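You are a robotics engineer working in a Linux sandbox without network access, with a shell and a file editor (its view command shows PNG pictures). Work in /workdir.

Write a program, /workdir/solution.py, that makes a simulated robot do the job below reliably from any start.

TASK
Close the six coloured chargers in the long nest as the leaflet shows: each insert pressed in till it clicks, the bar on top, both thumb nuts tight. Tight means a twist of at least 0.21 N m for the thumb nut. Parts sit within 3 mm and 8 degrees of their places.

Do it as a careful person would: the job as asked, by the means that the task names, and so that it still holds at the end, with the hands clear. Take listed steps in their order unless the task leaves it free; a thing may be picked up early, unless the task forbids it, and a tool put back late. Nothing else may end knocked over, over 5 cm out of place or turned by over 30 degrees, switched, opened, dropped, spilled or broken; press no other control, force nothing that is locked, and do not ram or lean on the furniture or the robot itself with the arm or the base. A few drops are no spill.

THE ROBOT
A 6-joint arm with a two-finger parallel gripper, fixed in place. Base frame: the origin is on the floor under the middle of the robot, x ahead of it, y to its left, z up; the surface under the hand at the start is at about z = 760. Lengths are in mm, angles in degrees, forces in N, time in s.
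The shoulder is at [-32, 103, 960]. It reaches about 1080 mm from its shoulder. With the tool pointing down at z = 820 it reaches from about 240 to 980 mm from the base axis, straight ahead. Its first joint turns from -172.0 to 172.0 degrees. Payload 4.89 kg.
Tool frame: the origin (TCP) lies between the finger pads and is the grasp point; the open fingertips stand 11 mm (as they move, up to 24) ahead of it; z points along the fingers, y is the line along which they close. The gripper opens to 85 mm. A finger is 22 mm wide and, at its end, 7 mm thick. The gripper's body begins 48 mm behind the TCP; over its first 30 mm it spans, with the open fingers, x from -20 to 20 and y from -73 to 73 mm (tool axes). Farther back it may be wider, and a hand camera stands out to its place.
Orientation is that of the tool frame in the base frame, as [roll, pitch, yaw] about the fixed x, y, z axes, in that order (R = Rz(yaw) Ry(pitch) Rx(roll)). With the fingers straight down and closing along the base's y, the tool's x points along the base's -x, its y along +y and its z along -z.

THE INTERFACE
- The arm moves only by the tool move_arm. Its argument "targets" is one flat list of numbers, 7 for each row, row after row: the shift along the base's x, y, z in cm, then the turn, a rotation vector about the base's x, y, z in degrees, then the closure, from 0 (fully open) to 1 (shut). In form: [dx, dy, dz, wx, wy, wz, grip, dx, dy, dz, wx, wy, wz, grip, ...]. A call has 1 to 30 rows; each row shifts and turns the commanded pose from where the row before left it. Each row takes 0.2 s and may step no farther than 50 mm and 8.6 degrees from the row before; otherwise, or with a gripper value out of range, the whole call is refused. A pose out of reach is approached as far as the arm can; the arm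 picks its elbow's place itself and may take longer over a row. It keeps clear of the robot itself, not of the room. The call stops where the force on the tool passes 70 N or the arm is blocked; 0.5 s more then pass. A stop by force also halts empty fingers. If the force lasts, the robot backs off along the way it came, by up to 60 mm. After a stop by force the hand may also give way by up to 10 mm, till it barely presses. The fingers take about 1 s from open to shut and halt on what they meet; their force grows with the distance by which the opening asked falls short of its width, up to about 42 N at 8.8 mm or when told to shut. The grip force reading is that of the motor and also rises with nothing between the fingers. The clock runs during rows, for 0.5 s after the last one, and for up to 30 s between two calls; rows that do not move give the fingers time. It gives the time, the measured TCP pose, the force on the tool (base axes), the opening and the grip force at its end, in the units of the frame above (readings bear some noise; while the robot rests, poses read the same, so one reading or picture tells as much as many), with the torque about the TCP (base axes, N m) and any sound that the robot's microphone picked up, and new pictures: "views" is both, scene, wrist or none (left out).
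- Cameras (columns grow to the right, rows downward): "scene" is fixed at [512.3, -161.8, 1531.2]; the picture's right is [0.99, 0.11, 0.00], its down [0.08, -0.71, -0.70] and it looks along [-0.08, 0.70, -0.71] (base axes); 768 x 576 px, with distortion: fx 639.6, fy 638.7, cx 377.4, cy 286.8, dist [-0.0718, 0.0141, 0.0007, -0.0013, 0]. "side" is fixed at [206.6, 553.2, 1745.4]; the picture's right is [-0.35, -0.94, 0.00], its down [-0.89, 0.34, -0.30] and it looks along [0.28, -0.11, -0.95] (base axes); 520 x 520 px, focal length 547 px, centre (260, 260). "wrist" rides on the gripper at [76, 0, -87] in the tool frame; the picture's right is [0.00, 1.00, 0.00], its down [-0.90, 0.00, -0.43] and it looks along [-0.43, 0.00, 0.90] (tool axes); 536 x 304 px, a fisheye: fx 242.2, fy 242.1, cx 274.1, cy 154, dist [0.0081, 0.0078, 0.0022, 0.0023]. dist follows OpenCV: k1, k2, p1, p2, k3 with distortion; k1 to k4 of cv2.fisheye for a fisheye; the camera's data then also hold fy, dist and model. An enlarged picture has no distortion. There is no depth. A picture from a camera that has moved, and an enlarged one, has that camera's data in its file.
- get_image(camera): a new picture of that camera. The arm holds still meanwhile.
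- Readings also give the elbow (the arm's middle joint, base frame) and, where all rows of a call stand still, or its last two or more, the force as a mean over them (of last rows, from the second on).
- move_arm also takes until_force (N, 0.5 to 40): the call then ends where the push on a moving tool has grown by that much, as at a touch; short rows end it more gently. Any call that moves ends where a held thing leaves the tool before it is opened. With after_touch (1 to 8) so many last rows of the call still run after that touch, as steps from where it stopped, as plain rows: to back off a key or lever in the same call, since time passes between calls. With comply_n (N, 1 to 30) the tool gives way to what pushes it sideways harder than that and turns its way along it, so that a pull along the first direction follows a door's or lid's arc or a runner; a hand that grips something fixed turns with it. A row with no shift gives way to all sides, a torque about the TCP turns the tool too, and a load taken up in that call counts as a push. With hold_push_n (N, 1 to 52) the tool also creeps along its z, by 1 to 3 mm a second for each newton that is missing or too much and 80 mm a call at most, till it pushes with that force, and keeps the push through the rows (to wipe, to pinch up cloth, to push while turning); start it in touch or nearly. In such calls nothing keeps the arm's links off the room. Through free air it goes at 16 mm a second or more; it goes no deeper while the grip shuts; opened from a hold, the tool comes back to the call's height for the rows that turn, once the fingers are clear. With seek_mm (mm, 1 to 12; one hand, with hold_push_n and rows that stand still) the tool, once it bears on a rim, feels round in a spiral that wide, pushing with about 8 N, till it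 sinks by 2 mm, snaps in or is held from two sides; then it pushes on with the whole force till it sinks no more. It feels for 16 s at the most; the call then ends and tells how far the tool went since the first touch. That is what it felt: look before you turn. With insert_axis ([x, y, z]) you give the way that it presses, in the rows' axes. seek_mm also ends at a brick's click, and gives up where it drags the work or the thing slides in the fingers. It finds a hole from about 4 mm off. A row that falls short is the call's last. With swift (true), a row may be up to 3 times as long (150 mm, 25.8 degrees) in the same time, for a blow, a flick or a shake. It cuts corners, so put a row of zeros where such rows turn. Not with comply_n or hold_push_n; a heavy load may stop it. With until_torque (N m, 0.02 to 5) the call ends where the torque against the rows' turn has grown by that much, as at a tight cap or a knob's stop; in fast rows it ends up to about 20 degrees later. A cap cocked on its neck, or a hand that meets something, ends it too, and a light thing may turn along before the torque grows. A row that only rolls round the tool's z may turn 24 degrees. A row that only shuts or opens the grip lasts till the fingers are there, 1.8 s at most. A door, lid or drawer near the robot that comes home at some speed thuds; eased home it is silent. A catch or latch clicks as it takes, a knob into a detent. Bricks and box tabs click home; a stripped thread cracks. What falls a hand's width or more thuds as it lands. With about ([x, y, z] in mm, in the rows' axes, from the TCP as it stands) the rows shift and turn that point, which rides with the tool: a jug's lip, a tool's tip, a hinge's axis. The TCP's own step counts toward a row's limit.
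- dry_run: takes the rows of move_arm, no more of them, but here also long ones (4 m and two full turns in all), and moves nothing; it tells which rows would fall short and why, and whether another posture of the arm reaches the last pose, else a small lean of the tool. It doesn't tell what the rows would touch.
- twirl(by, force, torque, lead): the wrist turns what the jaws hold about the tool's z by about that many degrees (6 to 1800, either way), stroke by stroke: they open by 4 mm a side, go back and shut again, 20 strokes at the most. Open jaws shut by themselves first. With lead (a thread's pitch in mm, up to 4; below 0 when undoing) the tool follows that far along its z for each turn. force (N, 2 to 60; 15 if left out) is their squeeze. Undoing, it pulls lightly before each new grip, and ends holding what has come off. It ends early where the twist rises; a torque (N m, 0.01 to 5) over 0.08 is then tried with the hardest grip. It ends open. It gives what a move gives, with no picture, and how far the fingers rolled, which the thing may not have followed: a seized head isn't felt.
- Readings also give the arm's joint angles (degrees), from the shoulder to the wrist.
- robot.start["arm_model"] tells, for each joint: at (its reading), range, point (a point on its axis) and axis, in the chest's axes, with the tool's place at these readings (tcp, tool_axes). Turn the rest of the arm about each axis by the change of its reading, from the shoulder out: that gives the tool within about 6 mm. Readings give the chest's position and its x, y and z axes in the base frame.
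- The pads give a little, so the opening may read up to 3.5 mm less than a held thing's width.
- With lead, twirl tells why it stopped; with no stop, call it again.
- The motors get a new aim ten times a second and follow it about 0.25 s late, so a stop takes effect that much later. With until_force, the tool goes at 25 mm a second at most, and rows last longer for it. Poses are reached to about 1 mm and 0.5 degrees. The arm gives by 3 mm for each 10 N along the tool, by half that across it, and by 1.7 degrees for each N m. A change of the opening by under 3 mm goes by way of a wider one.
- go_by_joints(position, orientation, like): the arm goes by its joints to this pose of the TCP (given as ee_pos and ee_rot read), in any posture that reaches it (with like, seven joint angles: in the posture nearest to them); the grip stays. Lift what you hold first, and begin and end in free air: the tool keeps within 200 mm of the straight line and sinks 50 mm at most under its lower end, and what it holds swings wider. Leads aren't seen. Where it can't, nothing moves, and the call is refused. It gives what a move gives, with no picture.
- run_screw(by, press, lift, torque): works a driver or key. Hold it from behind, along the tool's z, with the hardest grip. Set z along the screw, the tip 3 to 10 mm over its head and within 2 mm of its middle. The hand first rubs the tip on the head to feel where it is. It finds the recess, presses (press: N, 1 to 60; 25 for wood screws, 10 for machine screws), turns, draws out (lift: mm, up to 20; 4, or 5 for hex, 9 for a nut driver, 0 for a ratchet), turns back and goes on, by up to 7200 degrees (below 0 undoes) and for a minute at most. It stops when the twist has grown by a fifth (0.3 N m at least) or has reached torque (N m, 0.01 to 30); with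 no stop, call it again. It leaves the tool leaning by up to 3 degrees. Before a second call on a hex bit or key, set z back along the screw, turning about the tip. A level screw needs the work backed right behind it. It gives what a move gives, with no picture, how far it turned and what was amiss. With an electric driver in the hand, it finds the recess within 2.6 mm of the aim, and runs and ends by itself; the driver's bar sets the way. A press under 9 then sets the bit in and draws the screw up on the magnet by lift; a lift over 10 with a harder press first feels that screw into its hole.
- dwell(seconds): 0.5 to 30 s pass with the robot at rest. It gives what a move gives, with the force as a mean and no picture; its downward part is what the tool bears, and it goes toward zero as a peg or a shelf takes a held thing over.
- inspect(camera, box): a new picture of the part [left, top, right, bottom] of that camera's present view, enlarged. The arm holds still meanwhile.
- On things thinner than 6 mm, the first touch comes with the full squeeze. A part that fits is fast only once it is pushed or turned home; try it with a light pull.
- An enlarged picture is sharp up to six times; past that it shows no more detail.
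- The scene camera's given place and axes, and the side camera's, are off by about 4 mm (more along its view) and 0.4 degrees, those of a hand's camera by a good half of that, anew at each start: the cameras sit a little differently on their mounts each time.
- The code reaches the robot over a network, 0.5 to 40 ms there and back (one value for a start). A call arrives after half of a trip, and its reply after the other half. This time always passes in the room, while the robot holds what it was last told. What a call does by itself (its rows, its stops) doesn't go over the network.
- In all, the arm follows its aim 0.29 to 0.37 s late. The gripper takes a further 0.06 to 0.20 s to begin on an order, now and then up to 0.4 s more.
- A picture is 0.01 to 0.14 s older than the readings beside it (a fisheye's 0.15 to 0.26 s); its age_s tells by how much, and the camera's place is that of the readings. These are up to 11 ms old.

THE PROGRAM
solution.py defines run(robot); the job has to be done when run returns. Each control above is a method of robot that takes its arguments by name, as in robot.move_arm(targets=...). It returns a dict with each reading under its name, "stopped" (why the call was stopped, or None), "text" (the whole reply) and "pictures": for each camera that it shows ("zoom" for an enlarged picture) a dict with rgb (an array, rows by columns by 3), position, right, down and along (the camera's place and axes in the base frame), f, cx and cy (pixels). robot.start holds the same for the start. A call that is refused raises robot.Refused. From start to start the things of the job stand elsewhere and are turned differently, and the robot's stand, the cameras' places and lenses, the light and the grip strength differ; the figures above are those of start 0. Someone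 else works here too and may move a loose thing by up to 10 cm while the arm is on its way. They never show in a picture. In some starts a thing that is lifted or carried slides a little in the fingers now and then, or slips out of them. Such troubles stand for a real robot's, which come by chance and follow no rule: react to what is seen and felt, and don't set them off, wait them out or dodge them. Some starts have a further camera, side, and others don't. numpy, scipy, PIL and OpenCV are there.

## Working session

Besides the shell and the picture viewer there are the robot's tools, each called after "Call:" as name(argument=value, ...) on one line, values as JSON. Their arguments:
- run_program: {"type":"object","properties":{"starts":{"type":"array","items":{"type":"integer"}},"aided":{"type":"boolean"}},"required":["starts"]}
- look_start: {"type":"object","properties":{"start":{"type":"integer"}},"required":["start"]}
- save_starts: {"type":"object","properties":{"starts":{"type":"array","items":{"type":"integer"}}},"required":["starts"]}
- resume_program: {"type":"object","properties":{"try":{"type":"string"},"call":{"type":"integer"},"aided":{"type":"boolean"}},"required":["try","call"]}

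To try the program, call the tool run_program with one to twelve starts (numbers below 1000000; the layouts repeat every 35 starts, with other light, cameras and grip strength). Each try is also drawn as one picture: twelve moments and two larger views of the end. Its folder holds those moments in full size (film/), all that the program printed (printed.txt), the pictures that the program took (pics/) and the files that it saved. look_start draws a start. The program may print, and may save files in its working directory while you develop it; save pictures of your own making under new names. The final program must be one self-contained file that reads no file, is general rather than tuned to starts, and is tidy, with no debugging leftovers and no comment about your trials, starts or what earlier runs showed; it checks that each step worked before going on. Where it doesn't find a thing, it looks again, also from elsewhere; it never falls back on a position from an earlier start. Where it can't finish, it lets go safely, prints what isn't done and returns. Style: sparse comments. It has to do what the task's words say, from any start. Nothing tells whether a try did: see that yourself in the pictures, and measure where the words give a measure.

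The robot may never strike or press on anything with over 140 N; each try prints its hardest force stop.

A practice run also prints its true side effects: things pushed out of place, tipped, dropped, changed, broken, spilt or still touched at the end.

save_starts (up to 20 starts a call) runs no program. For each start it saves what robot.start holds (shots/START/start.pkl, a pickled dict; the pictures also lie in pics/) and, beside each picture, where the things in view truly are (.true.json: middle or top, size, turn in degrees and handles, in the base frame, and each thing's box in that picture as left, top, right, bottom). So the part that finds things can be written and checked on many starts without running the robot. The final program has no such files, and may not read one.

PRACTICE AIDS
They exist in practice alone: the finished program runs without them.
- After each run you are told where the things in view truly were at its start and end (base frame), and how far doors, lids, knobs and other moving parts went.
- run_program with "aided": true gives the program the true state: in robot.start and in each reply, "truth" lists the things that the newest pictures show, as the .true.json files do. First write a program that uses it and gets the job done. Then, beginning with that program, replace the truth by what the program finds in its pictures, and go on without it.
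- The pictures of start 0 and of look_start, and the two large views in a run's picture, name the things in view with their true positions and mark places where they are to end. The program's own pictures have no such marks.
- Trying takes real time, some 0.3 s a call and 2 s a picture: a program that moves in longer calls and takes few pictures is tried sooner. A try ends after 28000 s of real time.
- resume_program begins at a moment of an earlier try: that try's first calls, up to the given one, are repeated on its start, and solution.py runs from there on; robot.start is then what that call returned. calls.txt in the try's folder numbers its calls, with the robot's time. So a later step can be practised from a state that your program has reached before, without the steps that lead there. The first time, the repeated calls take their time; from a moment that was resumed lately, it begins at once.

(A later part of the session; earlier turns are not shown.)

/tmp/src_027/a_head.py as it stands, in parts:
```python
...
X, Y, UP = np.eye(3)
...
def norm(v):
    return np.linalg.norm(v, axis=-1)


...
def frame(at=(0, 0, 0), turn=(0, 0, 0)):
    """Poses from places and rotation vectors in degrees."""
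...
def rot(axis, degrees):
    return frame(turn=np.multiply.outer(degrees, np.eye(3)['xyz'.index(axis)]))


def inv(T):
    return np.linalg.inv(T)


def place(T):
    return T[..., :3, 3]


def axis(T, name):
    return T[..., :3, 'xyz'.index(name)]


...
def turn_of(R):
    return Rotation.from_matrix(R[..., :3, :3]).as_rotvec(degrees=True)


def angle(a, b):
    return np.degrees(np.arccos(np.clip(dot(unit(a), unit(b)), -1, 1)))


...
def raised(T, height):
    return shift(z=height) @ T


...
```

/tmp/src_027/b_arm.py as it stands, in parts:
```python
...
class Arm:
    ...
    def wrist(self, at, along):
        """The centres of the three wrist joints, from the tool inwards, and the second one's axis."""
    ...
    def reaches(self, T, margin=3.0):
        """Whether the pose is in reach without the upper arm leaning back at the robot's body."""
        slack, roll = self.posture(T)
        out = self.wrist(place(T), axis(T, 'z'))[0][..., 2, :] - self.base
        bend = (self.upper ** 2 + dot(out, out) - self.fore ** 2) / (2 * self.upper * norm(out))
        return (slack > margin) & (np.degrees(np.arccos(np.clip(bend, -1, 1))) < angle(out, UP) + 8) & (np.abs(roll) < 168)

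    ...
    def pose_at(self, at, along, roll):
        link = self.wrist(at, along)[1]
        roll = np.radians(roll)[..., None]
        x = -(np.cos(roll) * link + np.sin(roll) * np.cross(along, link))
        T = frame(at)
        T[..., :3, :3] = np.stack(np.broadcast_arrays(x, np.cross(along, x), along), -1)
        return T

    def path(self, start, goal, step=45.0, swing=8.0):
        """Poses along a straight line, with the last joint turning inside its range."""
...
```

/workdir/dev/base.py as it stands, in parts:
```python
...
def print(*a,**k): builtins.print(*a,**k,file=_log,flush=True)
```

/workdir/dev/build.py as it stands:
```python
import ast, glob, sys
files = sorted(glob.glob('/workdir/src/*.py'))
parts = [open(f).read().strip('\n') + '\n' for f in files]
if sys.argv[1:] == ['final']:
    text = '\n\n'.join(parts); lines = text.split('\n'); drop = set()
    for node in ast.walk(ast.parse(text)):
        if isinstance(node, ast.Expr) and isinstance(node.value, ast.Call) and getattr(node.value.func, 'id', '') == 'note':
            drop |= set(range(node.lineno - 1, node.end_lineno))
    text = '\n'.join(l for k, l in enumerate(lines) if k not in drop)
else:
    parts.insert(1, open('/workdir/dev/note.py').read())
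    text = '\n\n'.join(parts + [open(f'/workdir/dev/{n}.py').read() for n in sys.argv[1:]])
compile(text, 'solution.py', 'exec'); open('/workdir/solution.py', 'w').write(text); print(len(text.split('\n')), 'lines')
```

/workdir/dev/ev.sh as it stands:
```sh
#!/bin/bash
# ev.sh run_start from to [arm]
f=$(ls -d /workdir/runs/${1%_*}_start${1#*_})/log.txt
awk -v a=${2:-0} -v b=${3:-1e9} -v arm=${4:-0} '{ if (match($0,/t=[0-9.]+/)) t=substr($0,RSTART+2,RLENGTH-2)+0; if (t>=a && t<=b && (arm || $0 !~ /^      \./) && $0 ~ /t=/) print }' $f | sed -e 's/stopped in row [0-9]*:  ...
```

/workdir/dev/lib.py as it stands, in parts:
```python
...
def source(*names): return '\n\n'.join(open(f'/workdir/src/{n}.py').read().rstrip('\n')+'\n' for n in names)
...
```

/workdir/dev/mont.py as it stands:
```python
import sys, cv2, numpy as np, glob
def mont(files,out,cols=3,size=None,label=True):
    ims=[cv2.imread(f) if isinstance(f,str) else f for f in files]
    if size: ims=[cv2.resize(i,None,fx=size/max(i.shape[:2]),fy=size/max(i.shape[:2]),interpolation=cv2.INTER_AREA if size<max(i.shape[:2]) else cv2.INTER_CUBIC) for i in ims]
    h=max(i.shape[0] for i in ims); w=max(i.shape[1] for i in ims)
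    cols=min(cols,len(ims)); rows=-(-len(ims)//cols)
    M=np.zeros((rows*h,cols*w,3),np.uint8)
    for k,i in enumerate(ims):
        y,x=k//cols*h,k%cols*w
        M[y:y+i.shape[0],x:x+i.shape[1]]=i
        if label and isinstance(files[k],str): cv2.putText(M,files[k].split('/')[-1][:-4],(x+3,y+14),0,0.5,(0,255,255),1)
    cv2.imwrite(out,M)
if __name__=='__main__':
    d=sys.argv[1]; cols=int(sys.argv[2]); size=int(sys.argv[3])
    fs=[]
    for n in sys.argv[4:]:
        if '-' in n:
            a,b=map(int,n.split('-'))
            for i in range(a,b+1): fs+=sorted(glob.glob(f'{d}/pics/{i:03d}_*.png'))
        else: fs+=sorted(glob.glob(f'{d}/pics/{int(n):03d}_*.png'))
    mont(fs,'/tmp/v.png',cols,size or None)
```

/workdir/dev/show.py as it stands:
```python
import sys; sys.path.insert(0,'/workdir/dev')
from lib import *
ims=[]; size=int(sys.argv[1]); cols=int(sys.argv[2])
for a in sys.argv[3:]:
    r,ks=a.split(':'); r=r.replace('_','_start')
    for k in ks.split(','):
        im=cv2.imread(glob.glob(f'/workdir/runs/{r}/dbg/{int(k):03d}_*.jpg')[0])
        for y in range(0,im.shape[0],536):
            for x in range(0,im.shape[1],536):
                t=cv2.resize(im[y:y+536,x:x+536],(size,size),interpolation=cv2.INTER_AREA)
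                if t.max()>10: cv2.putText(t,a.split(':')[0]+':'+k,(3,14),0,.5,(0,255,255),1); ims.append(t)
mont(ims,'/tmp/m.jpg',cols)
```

```bash
cd /workdir && W=190 dev/ev.sh 028_2 | grep -v "truth yellow\|truth ins"; W=190 dev/ev.sh 028_7 | grep -v "truth yellow\|truth ins"; W=190 dev/ev.sh 028_11 60 110 1; tail -5 runs/028_start11/calls.txt | cut -c1-700
```

```text
t=4 [001] fixtures 0.5 0.9
t=23 [002] nest [553.96 356.95 800.66] 0.97 [1.0, 0.0] [-0.13 -1.2 0.47] | truth closing nest [ -0.04 -0.03 -25.84] yaw 116.0 tilt 0
t=41 [003] survey [('yellow casing', 0.88, ([115., -66., 5.])), ('red casing', 0.86, ([-115., -66., 5.])), ('thumb nut', 0.86, ([154., 22., 7.])), ('blue casing', 0.85, ([-69., -66., 5.])), 
t=76 [004] study thumb nut 0.79 [772.95 453.39 795.23] 0.29 | truth thumb nut [-0.05 0.39 -0.77] yaw 134.0 tilt 0
t=76 setup 26.92 29.75
t=87 [005] last look 0.84 [-0.1 -0.03 0.02] | truth thumb nut [-0.16 0.39 -0.75] yaw 134.0 tilt 0
t=92 gripped [ 0.46 0.06 -0.15] 27.4
t=117 [006] study thumb nut 0.64 [351.9 376.76 772.87] 89.63 | truth thumb nut [-0.1 0.76 -1.13] yaw -3.0 tilt 90
t=117 setup 34.86 45.37
t=121 [007] last look 0.52 [-0.02 0.02 0.04] | truth thumb nut [-0.12 0.78 -1.05] yaw -3.0 tilt 90
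t=126 gripped [-0.07 0.08 -0.08] 27.6
t=146 [008] study thumb nut 0.77 [515.03 633.84 792.35] 0.19
t=146 setup 34.69 29.81
t=157 [009] last look 0.54 [-0.12 -0.08 -0.13]
t=162 gripped [-0.23 0.23 -0.09] 30.1
t=194 [010] survey [('yellow casing', 0.88, ([115., -66., 5.])), ('red casing', 0.86, ([-115., -66., 5.])), ('insert', 0.85, ([-24., 0., 1.])), ('blue casing', 0.85, ([-69., -66., 5.])), ('b
t=233 [011] study thumb nut 0.67 [351.27 378.01 767.11] 179.43
t=233 park 4 34.84 61.84 51.97 41.7 [351.12 369.27 774.26]
t=267 [012] last look 0.81 [0.06 0.07 0.05]
t=271 gripped [-0.19 -0.15 0.5 ] 29.5
t=293 [013] study thumb nut 0.63 [347.33 378.86 773.3 ] 90.2 | truth thumb nut [ 0.33 -0.14 -0.7 ] yaw 177.0 tilt 90
t=293 direct thumb nut 1 0 27.06 60.2 41.7
t=304 [014] last look 0.58 [-0.08 -0.03 -0.02] | truth thumb nut [ 0.23 -0.17 -0.73] yaw 177.0 tilt 90
t=309 gripped [-0.31 -0.28 -0.32] 27.6
t=315 [015] hold 0.88 [ 0.95 -0.23 0.74] [ 0.15 -0.85 -0.17] | truth thumb nut [-0.35 0.11 -0.61] yaw -161.0 tilt 0
t=320 lowered (0, 0) 3 10.03 [ 0.42 -0.24]
t=338 seek None
t=339 [016] hold 0.88 [-0.11 0.34 -0.05] [-0.25 -0.51 0.09] | truth thumb nut [-0.09 -0.62 -1.53] yaw -161.0 tilt 0
t=344 lowered (0, 0) 3 11.15 [1.4 0.84]
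t=351 seek stopped in row 2: it sank and bears again, or is held from two sides; the commanded pose is now the measured one
t=356 [017] confirm 0.95 [('th
t=356 TROUBLE no thumb nut was found that can be taken
t=376 [018] survey [('yellow casing', 0.86, ([115., -66., 5.])), ('red casing', 0.86, ([-115., -66., 6.])), ('blue casing', 0.84, ([-69., -66., 5.])), ('insert', 0.82, ([-24., 1., 1.])), ('b
t=376 TROUBLE no thumb nut was found that can be taken
t=436 [019] survey [('yellow casing', 0.86, ([115., -66., 5.])), ('red casing', 0.86, ([-115., -66., 6.])), ('blue casing', 0.83, ([-69., -66., 6.])), ('insert', 0.82, ([-23., 1., 1.])), ('b
t=478 [020] study thumb nut 0.66 [312.03 552.83 772.96] 90.15 | truth thumb nut [ 0.03 -0.17 -1.04] yaw -170.0 tilt 90
t=478 direct thumb nut 2 0 27.05 52.65 41.7
t=482 [021] last look 0.63 [ 0.03 -0.06 -0.02] | truth thumb nut [ 0.03 -0.23 -1.08] yaw -170.0 tilt 90
t=487 gripped [-0.29 -0.12 0.41] 27.8
t=493 [022] hold 0.49 [2.35 0.29 0.44] [-0.03 30.82 0.01] | truth thumb nut [ 0.91 1.49 -1.79] yaw 109.0 tilt 1
t=493 TROUBLE the thumb nut has turned in the fingers
t=542 [023] survey [('yellow casing', 0.88, ([115., -66., 5.])), ('red casing', 0.86, ([-115., -66., 6.])), ('blue casing', 0.84, ([-69., -66., 6.])), ('blue casing', 0.8, ([ 69., -66., 5.])
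t=584 [024] study thumb nut 0.63 [386.44 368.71 767.09] 0.11 | truth thumb nut [ 0.44 0.71 -0.91] yaw 106.0 tilt 0
t=584 direct thumb nut 2 1 0.03 0.11 41.7
t=594 [025] last look 0.58 [-0.21 -0.03 -0.05] | truth thumb nut [ 0.25 0.66 -0.96] yaw 106.0 tilt 0
t=599 gripped [ 0.32 -0.39 -0.67] 29.6
t=603 [026] hold 0.89 [0. 0.19 0.03] [ 0.48 -0.06 -0.07] | truth thumb nut [-0.33 0.66 -1.39] yaw 81.0 tilt 1
t=609 lowered (0, 0) 3 9.95 [0.41 0.3 ]
t=614 seek stopped in row 2: it sank and bears again, or is held from two sides; the commanded pose is now the measured one
t=620 [027] confirm 0.95 [('th
t=6 [001] fixtures 0.44 0.93
t=22 [002] nest [417.53 546.51 800.67] 0.97 [0.0, 1.0] [-1.29 0.54 -1.21] | truth closing nest [ -0.47 0.52 -25.83] yaw -46.0 tilt 0
t=39 [003] survey [('insert', 0.9, ([23., 1., 1.])), ('red casing', 0.88, ([-115., -66., 5.])), ('thumb nut', 0.86, ([-156., -33., 4.])), ('blue casing', 0.86, ([-69., -66., 5.])), ('insert'
t=73 [004] study thumb nut 0.79 [443.45 775.31 791.18] 0.05 | truth thumb nut [-0.55 0.31 -1.82] yaw -45.0 tilt 0
t=73 setup 34.74 29.98
t=79 [005] last look 0.71 [0.02 0.03 0.15] | truth thumb nut [-0.53 0.32 -1.68] yaw -45.0 tilt 0
t=83 gripped [-0.2 -0.19 0.22] 27.5
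t=108 [006] study thumb nut 0.66 [220.21 716.32 773.24] 89.99 | truth thumb nut [-0.79 0.32 -0.76] yaw 92.0 tilt 90
t=108 setup 47.0 30.01
t=118 [007] last look 0.56 [-0. -0.04 -0.29] | truth thumb nut [-0.8 0.26 -1.07] yaw 92.0 tilt 90
t=122 gripped [ 0.95 -0.36 0.71] 27.3
t=145 [008] study thumb nut 0.75 [663.98 554.87 792.02] 0.47
t=145 setup 34.76 30.02
t=154 [009] last look 0.85 [ 0.01 -0.05 -0.1 ]
t=158 gripped [ 0.25 -0.64 0.02] 29.8
t=191 [010] survey [('red casing', 0.87, ([-115., -66., 5.])), ('insert', 0.85, ([23., 1., 2.])), ('blue casing', 0.85, ([-69., -66., 5.])), ('insert', 0.84, ([-23., 0., 1.])), ('yellow casi
t=230 [011] study thumb nut 0.7 [221.63 716.86 767.17] 179.55
t=230 park 3 35.11 62.11 52.86 41.7 [159.66 642.62 774.27]
t=263 [012] last look 0.63 [ 0.01 -0.06 -0.13]
t=268 gripped [0.01 0.39 0.67] 29.5
t=290 [013] study thumb nut 0.66 [151.95 649.5 773.18] 89.89 | truth thumb nut [-0.05 0.5 -0.82] yaw 67.0 tilt 90
t=290 direct thumb nut 1 2 26.99 44.95 41.7
t=295 [014] last look 0.53 [ 0.05 0.03 -0.04] | truth thumb nut [ 0.01 0.53 -0.87] yaw 67.0 tilt 90
t=300 gripped [-0.26 0.34 0.05] 28.0
t=308 [015] hold 0.43 [0.22 0.35 2.49] [ -0.42 -13.09 0.27] | truth thumb nut [-3.1 0.33 -2.25] yaw -175.0 tilt 1
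t=313 lowered (0, 0) 3 10.41 [ 0.2 -0.22]
t=324 seek stopped in row 2: it sank and bears again, or is held from two sides; the commanded pose is now the measured one
t=330 [016] confirm 0.95 [('th
t=352 TROUBLE no thumb nut was found that can be taken
t=374 [019] survey [('red casing', 0.88, ([-115., -66., 5.])), ('blue casing', 0.84, ([-69., -66., 5.])), ('blue casing', 0.83, ([ 69., -66., 5.])), ('yellow casing', 0.82, ([ 226., -204., 1
t=409 TROUBLE no thumb nut was found that can be taken
t=449 [022] survey [('red casing', 0.88, ([-115., -66., 5.])), ('yellow casing', 0.86, ([ 226., -204., 0.])), ('blue casing', 0.85, ([-69., -66., 5.])), ('blue casing', 0.83, ([ 69., -66., 5
t=498 [024] study thumb nut 0.63 [495.93 302.48 773.36] 86.97 | truth thumb nut [-1.07 -0.52 -0.64] yaw 159.0 tilt 90
t=498 direct thumb nut 2 0 26.09 41.97 41.7
t=505 [025] last look 0.45 [-0.04 -0.21 0.02] | truth thumb nut [-1.1 -0.74 -0.64] yaw 159.0 tilt 90
t=510 gripped [ 0.46 -0.54 -0.2 ] 27.5
t=519 [026] hold 0.51 [3.59 0.18 2.6 ] [-0.46 14.47 0.55] | truth thumb nut [ 0.34 -1.12 -3.38] yaw -54.0 tilt 3
t=525 lowered (0, 0) 3 9.28 [-0.33 0.11]
t=533 seek stopped in row 2: it sank and bears again, or is held from two sides; the commanded pose is now the measured one
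t=541 [027] confirm 0.95 [('th
 . t=71.3 [680.5, 225.9, 907.0] [-160.2, -18.1, 41.0] err [-0.7 -0.2 0.5] F [0.7, -0.2, -0.4] w 85.1 
 . t=74.4 [727.4, 363.4, 930.2] [175.1, 7.1, 79.2] err [ 0.2 -0.4 -1.1] F [0.4, 0.5, -0.1] w 85.1 
t=74 [004] study thumb nut 0.8 [735.22 342.01 792.51] 0.44 | truth thumb nut [ 0.22 0.01 -0.49] yaw -45.0 tilt 0
t=74 setup 34.62 29.56
 . t=83.2 [739.0, 336.8, 940.9] [175.8, 28.2, -57.4] err [-0.3 -1.1 0.6] F [0.6, 0.0, -0.6] w 41.9 
 . t=85.0 [738.5, 335.5, 843.4] [-180.0, 29.6, -48.6] err [-1.2 -1.5 0.4] F [0.5, 0.0, 1.0] w 41.9 
t=85 [005] last look 0.54 [0.02 0.08 0.22] | truth thumb nut [ 0.22 0.09 -0.26] yaw -45.0 tilt 0
 . t=86.3 [739.4, 335.8, 834.3] [-180.0, 29.6, -48.6] err [-0.3 -1.2 0.1] F [0.1, 0.8, -0.2] w 41.9 
 . t=88.0 [739.9, 337.1, 815.0] [-180.0, 29.6, -48.6] err [ 0.21 0.03 -0.26] F [0.8, 0.1, 0.0] w 41.9 
 . t=89.2 [739.9, 337.1, 815.1] [-180.0, 29.6, -48.6] err [ 0.15 0.02 -0.01] F [0.3, -0.5, 0.4] w 29.7 
t=89 gripped [ 0.22 0.06 -0.14] 29.7
 . t=90.2 [739.5, 337.9, 843.4] [-180.0, 29.6, -48.6] err [-0.25 0.82 0.29] F [-0.8, 0.5, -0.1] w 29.7 
 . t=97.0 [484.6, 268.5, 882.6] [132.9, -18.0, 156.8] err [0.05 0.22 0.29] F [0.4, -0.5, 0.0] w 29.7 
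 . t=100.0 [390.0, 242.6, 881.9] [178.3, -59.9, 75.8] err [ 2.25 0.42 75.09] F [0.6, -0.1, -0.2] w 29.7 
t=100 TROUBLE setup the arm fell short
 . t=101.1 [387.9, 244.2, 910.9] [177.7, -59.6, 76.3] err [-1.7 1.5 -1. ] F [-0.2, 0.4, 0.4] w 29.7 
 . t=102.2 [387.3, 243.4, 894.7] [177.6, -59.7, 75.9] err [-0.3 1.1 87.7] F [-0.6, 0.0, -1.1] w 29.7 
33 90.2 s move_arm
34 97.0 s move_arm
35 100.0 s move_arm
36 101.1 s move_arm
37 102.2 s move_arm
```

```bash
cd /workdir && python3 dev/show.py 400 4 028_2:15,22,26 028_7:15,26; python3 - <<'E'
import pickle,numpy as np
s=pickle.load(open('/workdir/shots/11/start.pkl','rb')); m=s['arm_model']
for k in m: print(k,np.round(m[k],2).tolist() if not isinstance(m[k],str) else m[k])
print(s['chest position'],s['text'][:1500])
E
ls runs/028_start11; grep -h "fell short" runs/*/log.txt | cut -c1-100
```

```text
at [64.59, 14.78, 0.0, 85.66, 100.44, 90.0, 64.59]
range [[-170.0, 170.0], [-95.0, 112.0], [0.0, 0.0], [2.0, 164.0], [-66.0, 273.0], [-170.0, 170.0], [-175.0, 175.0]]
point [[60.0, 0.0, 0.0], [-64.7, 59.2, 0.0], [-64.7, 59.2, 0.0], [100.2, 100.9, 410.9], [265.6, 449.2, 339.9], [150.9, 503.7, 339.9], [193.8, 594.0, 239.9]]
axis [[0.0, 0.0, 1.0], [-0.9, 0.43, 0.0], [0.0, 0.0, 0.0], [-0.9, 0.43, 0.0], [0.9, -0.43, 0.0], [-0.43, -0.9, 0.0], [0.0, 0.0, -1.0]]
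calls.txt
dbg
film
film.png
log.txt
pics
printed.txt
solution.py
t=431 cpu=74  TROUBLE the arm fell short
t=1201 cpu=407  TROUBLE the arm fell short
t=1206 cpu=407  TROUBLE the arm fell short
t=1406 cpu=514  TROUBLE the arm fell short
t=1424 cpu=515  TROUBLE the arm fell short
t=100 cpu=35  TROUBLE setup the arm fell shortTraceback (most recent call last):
  File "<stdin>", line 3, in <module>
    return _wrapfunc(a, 'round', decimals=decimals, out=out)
    return _wrapit(obj, method, *args, **kwds)
    result = getattr(arr, method)(*args, **kwds)
numpy._core._exceptions._UFuncOutputCastingError: Cannot cast ufunc 'multiply' output from dtype('float64') to dtype('bool') with casting rule 'same_kind'
```

View /tmp/m.jpg

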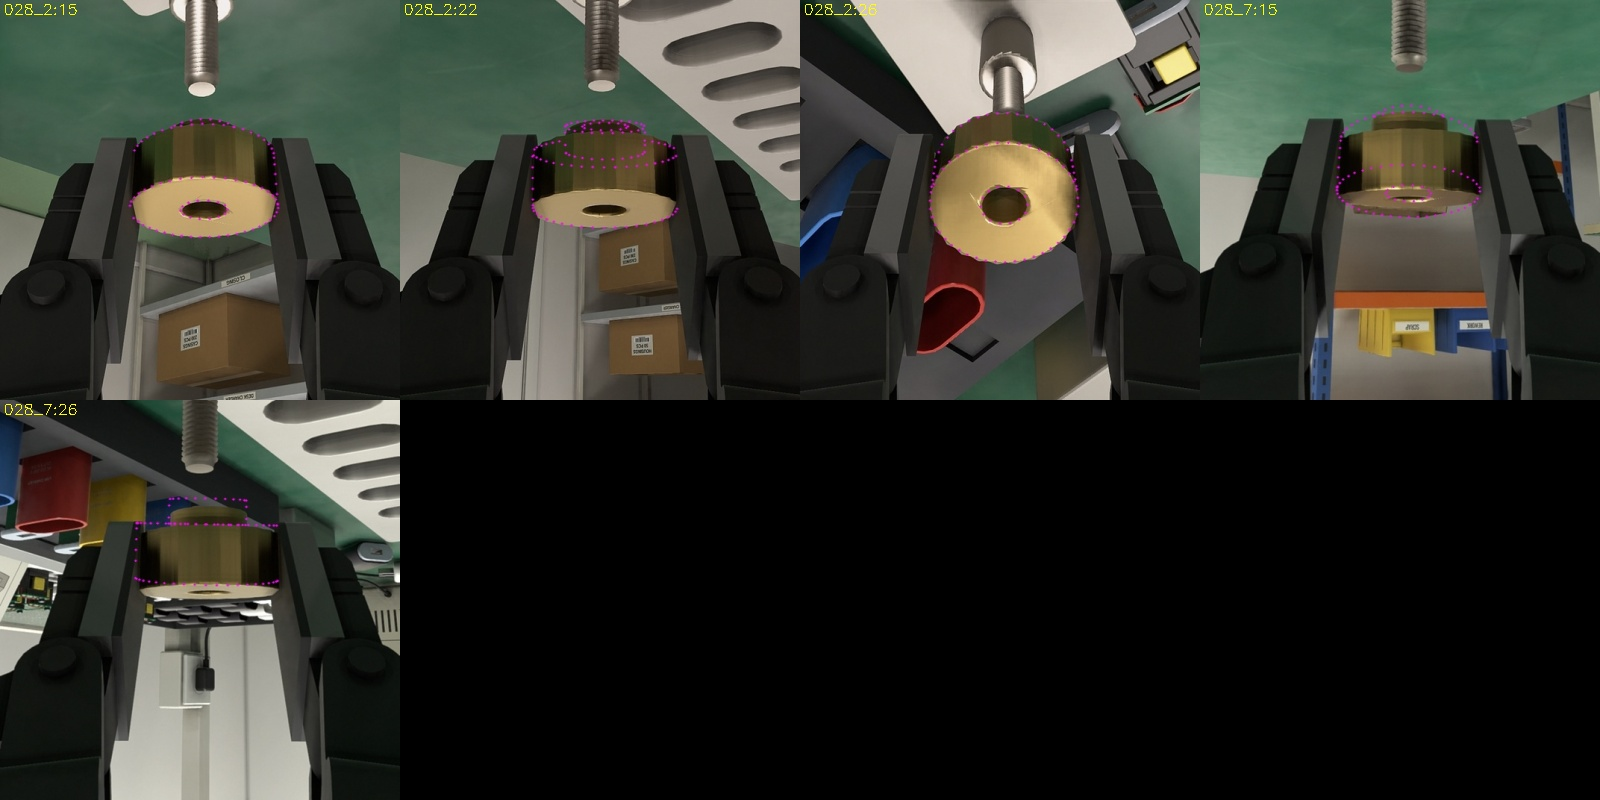

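View /workdir/runs/028_start11/film.png

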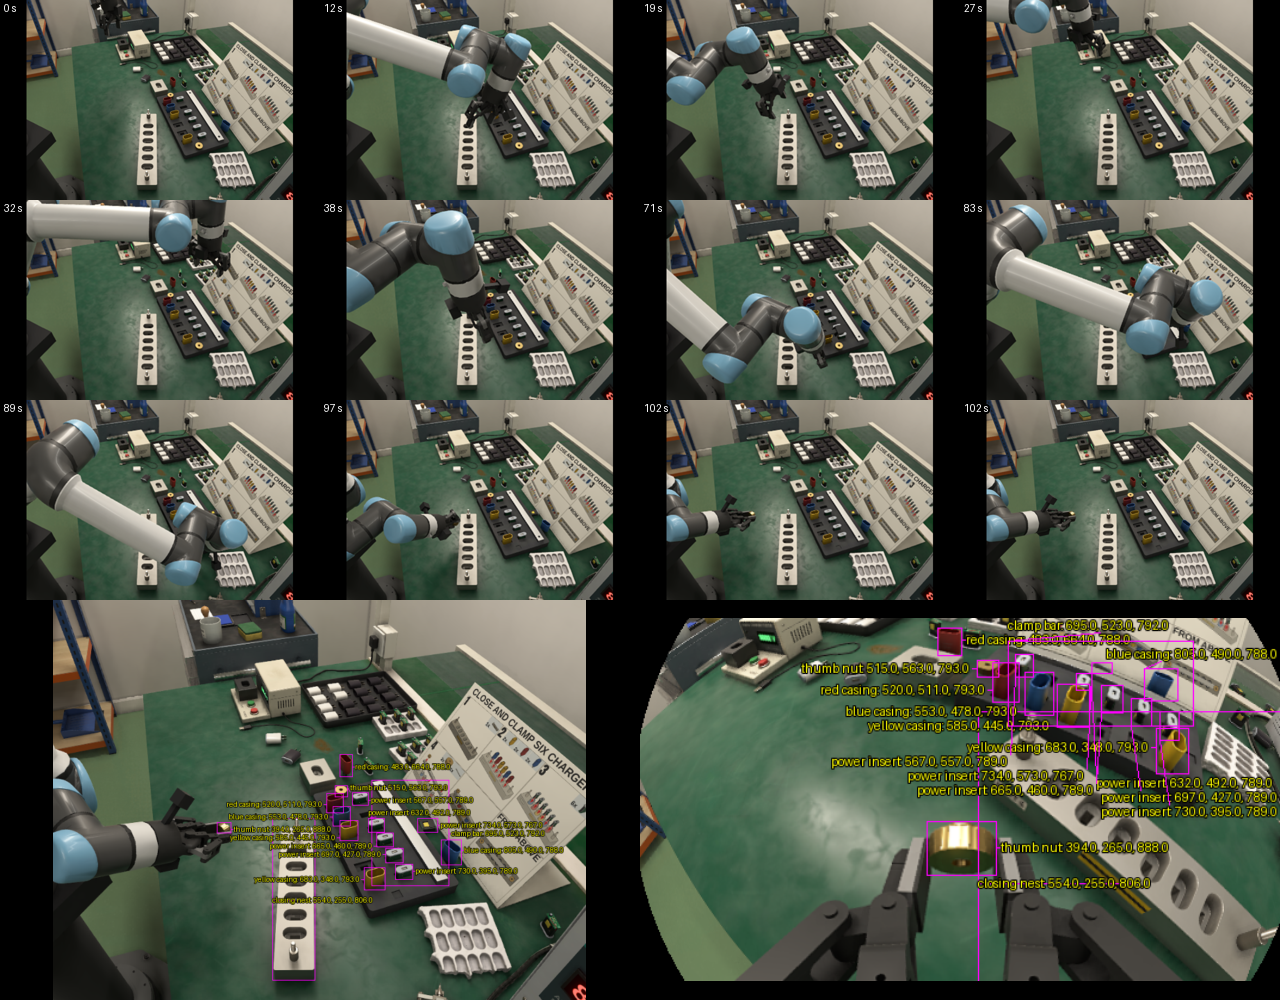

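```bash
cd /workdir && cat > dev/e15.py <<'E'
def run(robot):
    arm = Arm(robot); import pickle, time
    print(arm.base, arm.upper, arm.fore, arm.offset, arm.knuckle, arm.hand)
    def ask(*goals):
        poses = [arm.aim]
        for g in goals: poses += arm.path(poses[-1], g, 150, 25)
        rows = []
        for a, b in zip(poses, poses[1:]): rows += [*(place(b) - place(a)) / 10, *turn_of(b @ inv(a)), 0]
        return robot.dry_run(targets=[float(v) for v in rows])
    T = frame([388, 242, 807]); T[:3, :3] = Rotation.from_euler('xyz', [178.3, -59.9, 75.8], degrees=True).as_matrix()
    r = ask(raised(T, 120), raised(T, 60), T); print({k: v for k, v in r.items()})
    print(arm.wrist(place(T), axis(T, 'z')))
    r = ask(raised(T, 160)); print(r)
    rng = np.random.default_rng(0); out = []; t0 = time.time()
    while len(out) < 260:
        b = rng.uniform(10, 80); at = np.r_[arm.base[:2] + rng.uniform(300, 620) * axis(rot('z', b), 'x')[:2], rng.uniform(780, 900)]
        z = -axis(rot('z', b + rng.uniform(-100, 100)) @ rot('y', -rng.uniform(10, 62)), 'z')
        T = arm.pose_at(at, z, np.array(rng.uniform(-160, 160)))
        if not arm.reaches(T): continue
        try: r = ask(raised(T, 120), T)
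        except robot.Refused as e: print(e); continue
        out.append((T, r['text']))
    print(time.time() - t0)
    pickle.dump(out, open('dry.pkl', 'wb'))
E
python3 dev/build.py e15
```

```text
1725 lines
```

Call:
run_program(starts=[11], aided=true)

```text
start 11: the program ran to its end; ended at 7 s after 263 calls; force stops 0; side effects: none; picture: runs/029_start11/film.png
truly, at the start (base frame, mm): closing nest middle [554.0, 255.0, 806.0], turned -63.0 degrees; blue casing middle [805.0, 490.0, 788.0], turned 154.0 degrees; red casing middle [520.0, 511.0, 793.0], turned 45.0 degrees; yellow casing middle [585.0, 445.0, 793.0], turned 45.0 degrees; yellow casing middle [683.0, 348.0, 793.0], turned 45.0 degrees; blue casing middle [553.0, 478.0, 793.0], turned 45.0 degrees; red casing middle [483.0, 664.0, 788.0], turned -36.0 degrees; clamp bar middle [695.0, 523.0, 792.0], turned -45.0 degrees; power insert middle [567.0, 557.0, 789.0], turned 45.0 degrees; power insert middle [734.0, 573.0, 767.0], turned 124.0 degrees; power insert middle [632.0, 492.0, 789.0], turned 45.0 degrees; power insert middle [665.0, 460.0, 789.0], turned 45.0 degrees; power insert middle [697.0, 427.0, 789.0], turned 45.0 degrees; power insert middle [730.0, 395.0, 789.0], turned 45.0 degrees; thumb nut middle [515.0, 563.0, 793.0], turned -45.0 degrees; thumb nut middle [735.0, 342.0, 793.0], turned -45.0 degrees
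truly, at the end (base frame, mm): closing nest middle [554.0, 255.0, 806.0], turned -63.0 degrees; blue casing middle [805.0, 490.0, 788.0], turned 154.0 degrees; red casing middle [520.0, 511.0, 793.0], turned 45.0 degrees; yellow casing middle [585.0, 445.0, 793.0], turned 45.0 degrees; yellow casing middle [683.0, 348.0, 793.0], turned 45.0 degrees; blue casing middle [553.0, 478.0, 793.0], turned 45.0 degrees; red casing middle [483.0, 664.0, 788.0], turned -36.0 degrees; clamp bar middle [695.0, 523.0, 792.0], turned -45.0 degrees; power insert middle [567.0, 557.0, 789.0], turned 45.0 degrees; power insert middle [734.0, 573.0, 767.0], turned 124.0 degrees; power insert middle [632.0, 492.0, 789.0], turned 45.0 degrees; power insert middle [665.0, 460.0, 789.0], turned 45.0 degrees; power insert middle [697.0, 427.0, 789.0], turned 45.0 degrees; power insert middle [730.0, 395.0, 789.0], turned 45.0 degrees; thumb nut middle [515.0, 563.0, 793.0], turned -45.0 degrees; thumb nut middle [735.0, 342.0, 793.0], turned -45.0 degrees
96, 942.18],
       [189.53, -49.33, 942.18]]), array([ 0.93, -0.35, -0.14]))
{'stopped': None, 'text': 'every row is in reach', 'every row is in reach': '', 'truth': [{'name': 'closing nest', 'centre': [554.0, 255.0, 806.0], 'size': [330.0, 70.0, 93.0], 'yaw': -63.0, 'tilt': 0, 'foot_top_z': [760.0, 853.0]}, {'name': 'blue casing', 'centre': [805.0, 490.0, 788.0], 'size': [37.0, 20.0, 57.0], 'yaw': 154.0, 'tilt': 0, 'foot_top_z': [760.0, 817.0]}, {'name': 'red casing', 'centre': [520.0, 511.0, 793.0], 'size': [37.0, 20.0, 57.0], 'yaw': 45.0, 'tilt': 0, 'foot_top_z': [765.0, 822.0]}, {'name': 'yellow casing', 'centre': [585.0, 445.0, 793.0], 'size': [37.0, 20.0, 57.0], 'yaw': 45.0, 'tilt': 0, 'foot_top_z': [765.0, 822.0]}, {'name': 'yellow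 casing', 'centre': [683.0, 348.0, 793.0], 'size': [37.0, 20.0, 57.0], 'yaw': 45.0, 'tilt': 0, 'foot_top_z': [765.0, 822.0]}, {'name': 'blue casing', 'centre': [553.0, 478.0, 793.0], 'size': [37.0, 20.0, 57.0], 'yaw': 45.0, 'tilt': 0, 'foot_top_z': [765.0, 822.0]}, {'name': 'red casing', 'centre': [483.0, 664.0, 788.0], 'size': [37.0, 20.0, 57.0], 'yaw': -36.0, 'tilt': 0, 'foot_top_z': [760.0, 817.0]}, {'name': 'clamp bar', 'centre': [695.0, 523.0, 792.0], 'size': [320.0, 26.0, 12.0], 'yaw': -45.0, 'tilt': 0, 'foot_top_z': [786.0, 798.0]}, {'name': 'power insert', 'centre': [567.0, 557.0, 789.0], 'size': [38.0, 16.0, 40.0], 'yaw': 45.0, 'tilt': 0, 'foot_top_z': [769.0, 809.0]}, {'name': 'power insert', 'centre': [734.0, 573.0, 767.0], 'size': [38.0, 16.0, 40.0], 'yaw': 124.0, 'tilt': 87, 'foot_top_z': [758.0, 777.0]}, {'name': 'power insert', 'centre': [632.0, 492.0, 789.0], 'size': [38.0, 16.0, 40.0], 'yaw': 45.0, 'tilt': 0, 'foot_top_z': [769.0, 809.0]}, {'name': 'power insert', 'centre': [665.0, 460.0, 789.0], 'size': [38.0, 16.0, 40.0], 'yaw': 45.0, 'tilt': 0, 'foot_top_z': [769.0, 809.0]}, {'name': 'power insert', 'centre': [697.0, 427.0, 789.0], 'size': [38.0, 16.0, 40.0], 'yaw': 45.0, 'tilt': 0, 'foot_top_z': [769.0, 809.0]}, {'name': 'power insert', 'centre': [730.0, 395.0, 789.0], 'size': [38.0, 16.0, 40.0], 'yaw': 45.0, 'tilt': 0, 'foot_top_z': [769.0, 809.0]}, {'name': 'thumb nut', 'centre': [515.0, 563.0, 793.0], 'size': [30.0, 30.0, 16.0], 'yaw': -45.0, 'tilt': 0, 'foot_top_z': [785.0, 801.0]}, {'name': 'thumb nut', 'centre': [735.0, 342.0, 793.0], 'size': [30.0, 30.0, 16.0], 'yaw': -45.0, 'tilt': 0, 'foot_top_z': [785.0, 801.0]}], 'pictures': {}}
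targets must be a list of 7 to 210 entries
35.688119411468506
```

```bash
cd /workdir && cut -c1-500 runs/029_start11/printed.txt | head; cat > /tmp/d1.py <<'E'
import sys,re; sys.path.insert(0,'/workdir/dev')
from lib import *
def note(*a,**k): pass
exec(source('a_head','b_arm'))
class R: start=pickle.load(open('/workdir/shots/11/start.pkl','rb'))
arm=Arm(R)
out=pickle.load(open('/workdir/runs/029_start11/dry.pkl','rb'))
rows=[]
for T,t in out:
    w=arm.wrist(place(T),axis(T,'z'))[0]-arm.base
    rows.append((norm(w[0,:2]),w[0,2],norm(w[1,:2]),norm(w[2,:2]),w[2,2],angle(axis(T,'z'),-UP),t[:170]))
print(sum('every row' in r[-1] for r in rows),len(rows))
for r in sorted(rows)[:45]+[r for r in sorted(rows)[45:] if 'every' not in r[-1]]: print(np.round(r[:-1]),r[-1])
E
python3 /tmp/d1.py
```

```text
[ 60.2  -0.2 960. ] 424.9636895753526 392.0600050108502 134.02249332713788 99.97249614386723 242.10000003020903
{'stopped': None, 'text': "would fall short: row 10, 11 (row 10: the arm would meet the robot's body; short by 17.0 mm and 0.0 degrees; no clear posture reaches the last pose from here; it does with the tool turned by [2.0, 7.0, 13.0] degrees about the base axes)", 'would fall short': "row 10, 11 (row 10: the arm would meet the robot's body; short by 17.0 mm and 0.0 degrees; no clear posture reaches the last pose from here; it does with the tool turned by [2.0, 7.0, 13.0] degrees about the base 
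(array([[329.68,  40.8 , 928.36],
       [237.12,  75.96, 942.18],
       [189.53, -49.33, 942.18]]), array([ 0.93, -0.35, -0.14]))
{'stopped': None, 'text': 'every row is in reach', 'every row is in reach': '', 'truth': [{'name': 'closing nest', 'centre': [554.0, 255.0, 806.0], 'size': [330.0, 70.0, 93.0], 'yaw': -63.0, 'tilt': 0, 'foot_top_z': [760.0, 853.0]}, {'name': 'blue casing', 'centre': [805.0, 490.0, 788.0], 'size': [37.0, 20.0, 57.0], 'yaw': 154.0, 'tilt': 0, 'foot_top_z': [760.0, 817.0]}, {'name': 'red casing', 'centre': [520.0, 511.0, 793.0], 'size': [37.0, 20.0, 57.0], 'yaw': 45.0, 'tilt': 0, 'foot_top_z': [765
targets must be a list of 7 to 210 entries
35.688119411468506
223 260
[161.  -9. 138.  34. -93.  57.] would fall short: row 3, 4 (row 3: the arm would meet the robot's body; short by 61.0 mm and 11.0 degrees; no clear posture reaches the last pose from here; it does with 
[167.  38. 135.  15. -16.  37.] would fall short: row 5, 6, 7, 8 (row 5: the arm would meet the robot's body; short by 41.0 mm and 13.0 degrees; no clear posture reaches the last pose from here; it does
[180.  34. 146.  57. -44.  51.] would fall short: row 3, 4, 5 (row 3: the arm would meet the robot's body; short by 24.0 mm and 6.0 degrees; no clear posture reaches the last pose from here; it does wit
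[185.  75. 149.  64.  -2.  54.] would fall short: row 6, 7, 8, 9, 10 (row 6: the arm would meet the robot's body; short by 40.0 mm and 13.0 degrees; another posture of the arm reaches the last pose)
[ 186.  -24.  155.   78. -110.   60.] would fall short: row 4, 5 (row 4: the arm would meet the robot's body; short by 69.0 mm and 9.0 degrees; no clear posture reaches the last pose from here; it does with t
[ 195.  -32.  156.   80. -111.   54.] would fall short: row 4, 5 (row 4: the arm would meet the robot's body; short by 59.0 mm and 7.0 degrees; another posture of the arm reaches the last pose)
[200.  32. 163.  93. -51.  58.] would fall short: row 4, 5 (row 4: the arm would meet the robot's body; short by 24.0 mm and 7.0 degrees; another posture of the arm reaches the last pose)
[203.  65. 163.  92. -15.  57.] would fall short: row 4, 5 (row 4: the arm would meet the robot's body; short by 30.0 mm and 3.0 degrees; another posture of the arm reaches the last pose)
[205.  61. 147.  60.  29.  38.] would fall short: row 8 (row 8: the arm would meet the robot's body; short by 115.0 mm and 0.0 degrees; another posture of the arm reaches the last pose)
[210.  10. 148.  62.  19.  49.] would fall short: row 8, 9 (row 8: the arm would meet the robot's body; short by 5.0 mm and 1.0 degrees; another posture of the arm reaches the last pose)
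[212. 109. 160.  87.  46.  40.] would fall short: row 3, 4, 5 (row 3: the arm would meet the robot's body; short by 99.0 mm and 8.0 degrees; no clear posture reaches the last pose from here; it does wit
[216.  52. 161.  90.  -9.  40.] would fall short: row 3, 4 (row 3: the arm would meet the robot's body; short by 95.0 mm and 13.0 degrees; another posture of the arm reaches the last pose)
[229.  26. 181. 122. -51.  53.] would fall short: row 6, 7 (row 6: the arm would meet the robot's body; short by 15.0 mm and 4.0 degrees; no clear posture reaches the last pose from here; it does with t
[233. 105. 174. 111.  44.  39.] would fall short: row 5, 6, 7, 8, 9 (row 5: the arm would meet the robot's body; short by 6.0 mm and 1.0 degrees; no clear posture reaches the last pose from here; it doe
[233. -63. 169. 102. -16.  61.] would fall short: row 5, 6, 7, 8 (row 5: the arm would meet the robot's body; short by 13.0 mm and 2.0 degrees; another posture of the arm reaches the last pose)
[239.  44. 171. 106.   5.  48.] would fall short: row 8 (row 8: the arm would meet the robot's body; short by 103.0 mm and 0.0 degrees; another posture of the arm reaches the last pose)
[241.  28. 174. 112. -18.  54.] would fall short: row 8 (row 8: the arm would meet the robot's body; short by 120.0 mm and 0.0 degrees; another posture of the arm reaches the last pose)
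[241.  60. 177. 116.   7.  43.] would fall short: row 4, 5, 6 (row 4: the arm would meet the robot's body; short by 50.0 mm and 7.0 degrees; another posture of the arm reaches the last pose)
[243. -14. 195. 141. -92.  60.] would fall short: row 3, 4 (row 3: the arm would meet the robot's body; short by 5.0 mm and 1.0 degrees; no clear posture reaches the last pose from here; it does with th
[246.   6. 186. 129. -56.  43.] would fall short: row 6, 7 (row 6: the arm would meet the robot's body; short by 6.0 mm and 3.0 degrees; no clear posture reaches the last pose from here; it does with th
[250.  98. 178. 118.  63.  21.] would fall short: row 5, 6, 7 (row 5: the arm would meet the robot's body; short by 41.0 mm and 15.0 degrees; no clear posture reaches the last pose from here; it does wi
[252.   2. 176. 114.   0.  47.] would fall short: row 8 (row 8: the arm would meet the robot's body; short by 102.0 mm and 0.0 degrees; another posture of the arm reaches the last pose)
[255.  82. 207. 157.   2.  54.] every row is in reach
[257.  68. 182. 123.  41.  28.] would fall short: row 5 (row 5: the arm would meet the robot's body; short by 46.0 mm and 0.0 degrees; no clear posture reaches the last pose from here; it does with the 
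[259.  41. 183. 125.  17.  36.] would fall short: row 7 (row 7: the arm would meet the robot's body; short by 61.0 mm and 0.0 degrees; no clear posture reaches the last pose from here; it does with the 
[260. 100. 195. 141.  43.  36.] would fall short: row 4, 5 (row 4: the arm would meet the robot's body; short by 50.0 mm and 15.0 degrees; no clear posture reaches the last pose from here; it does with 
[260.  42. 196. 143. -18.  45.] would fall short: row 7 (row 7: the arm would meet the robot's body; short by 67.0 mm and 0.0 degrees; no clear posture reaches the last pose from here; it does with the 
[265.  49. 188. 132.  22.  26.] would fall short: row 5 (row 5: the arm would meet the robot's body; short by 45.0 mm and 0.0 degrees; no clear posture reaches the last pose from here; it does with the 
[276.  77. 204. 154.  29.  51.] every row is in reach
[277.  19. 209. 160. -38.  40.] every row is in reach
[280.  38. 218. 172. -30.  55.] every row is in reach
[281.  99. 202. 151.  69.  20.] every row is in reach
[283.  53. 242. 202. -34.  61.] every row is in reach
[284.  39. 208. 158.  -1.  45.] every row is in reach
[284.  84. 206. 156.  50.  28.] would fall short: row 3 (row 3: the arm would meet the robot's body; short by 34.0 mm and 8.0 degrees; another posture of the arm reaches the last pose)
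[285.  60. 227. 183. -12.  47.] every row is in reach
[286. -10. 235. 193. -90.  61.] every row is in reach
[288.  72. 205. 155.  76.  45.] every row is in reach
[288.  87. 225. 181.  20.  43.] every row is in reach
[289.  47. 210. 162.  13.  55.] would fall short: row 4 (row 4: the arm would meet the robot's body; short by 48.0 mm and 12.0 degrees; another posture of the arm reaches the last pose)
[292. 114. 211. 163.  86.  37.] would fall short: row 3, 4, 5 (row 3: the arm would meet the robot's body; short by 3.0 mm and 1.0 degrees; another posture of the arm reaches the last pose)
[295.  91. 216. 170.  54.  23.] would fall short: row 3 (row 3: the arm would meet the robot's body; short by 31.0 mm and 6.0 degrees; another posture of the arm reaches the last pose)
[299.  23. 214. 167.  23.  57.] every row is in reach
[300.  68. 246. 207. -11.  53.] every row is in reach
[300. 103. 229. 186.  46.  38.] every row is in reach
[327.  82. 240. 199.  68.  45.] would fall short: row 5 (row 5: the arm would meet the robot's body; short by 18.0 mm and 4.0 degrees; another posture of the arm reaches the last pose)
[335.  30. 247. 207.  37.  55.] would fall short: row 4 (row 4: the arm would meet the robot's body; short by 5.0 mm and 1.0 degrees; another posture of the arm reaches the last pose)
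[345. 130. 256. 218. 127.  18.] would fall short: row 4 (row 4: the arm would meet the robot's body; short by 17.0 mm and 6.0 degrees; another posture of the arm reaches the last pose)
[357. 134. 267. 231. 130.  30.] would fall short: row 5 (row 5: the arm would meet the robot's body; short by 12.0 mm and 5.0 degrees; another posture of the arm reaches the last pose)
[359. 139. 270. 234. 125.  34.] would fall short: row 4 (row 4: the arm would meet the robot's body; short by 4.0 mm and 1.0 degrees; another posture of the arm reaches the last pose)
[598. -43. 501. 483. -48.  60.] would fall short: row 5, 6 (row 5: the arm would meet the robot's body; short by 53.0 mm and 7.0 degrees; no clear posture reaches the last pose from here; it does with t
```

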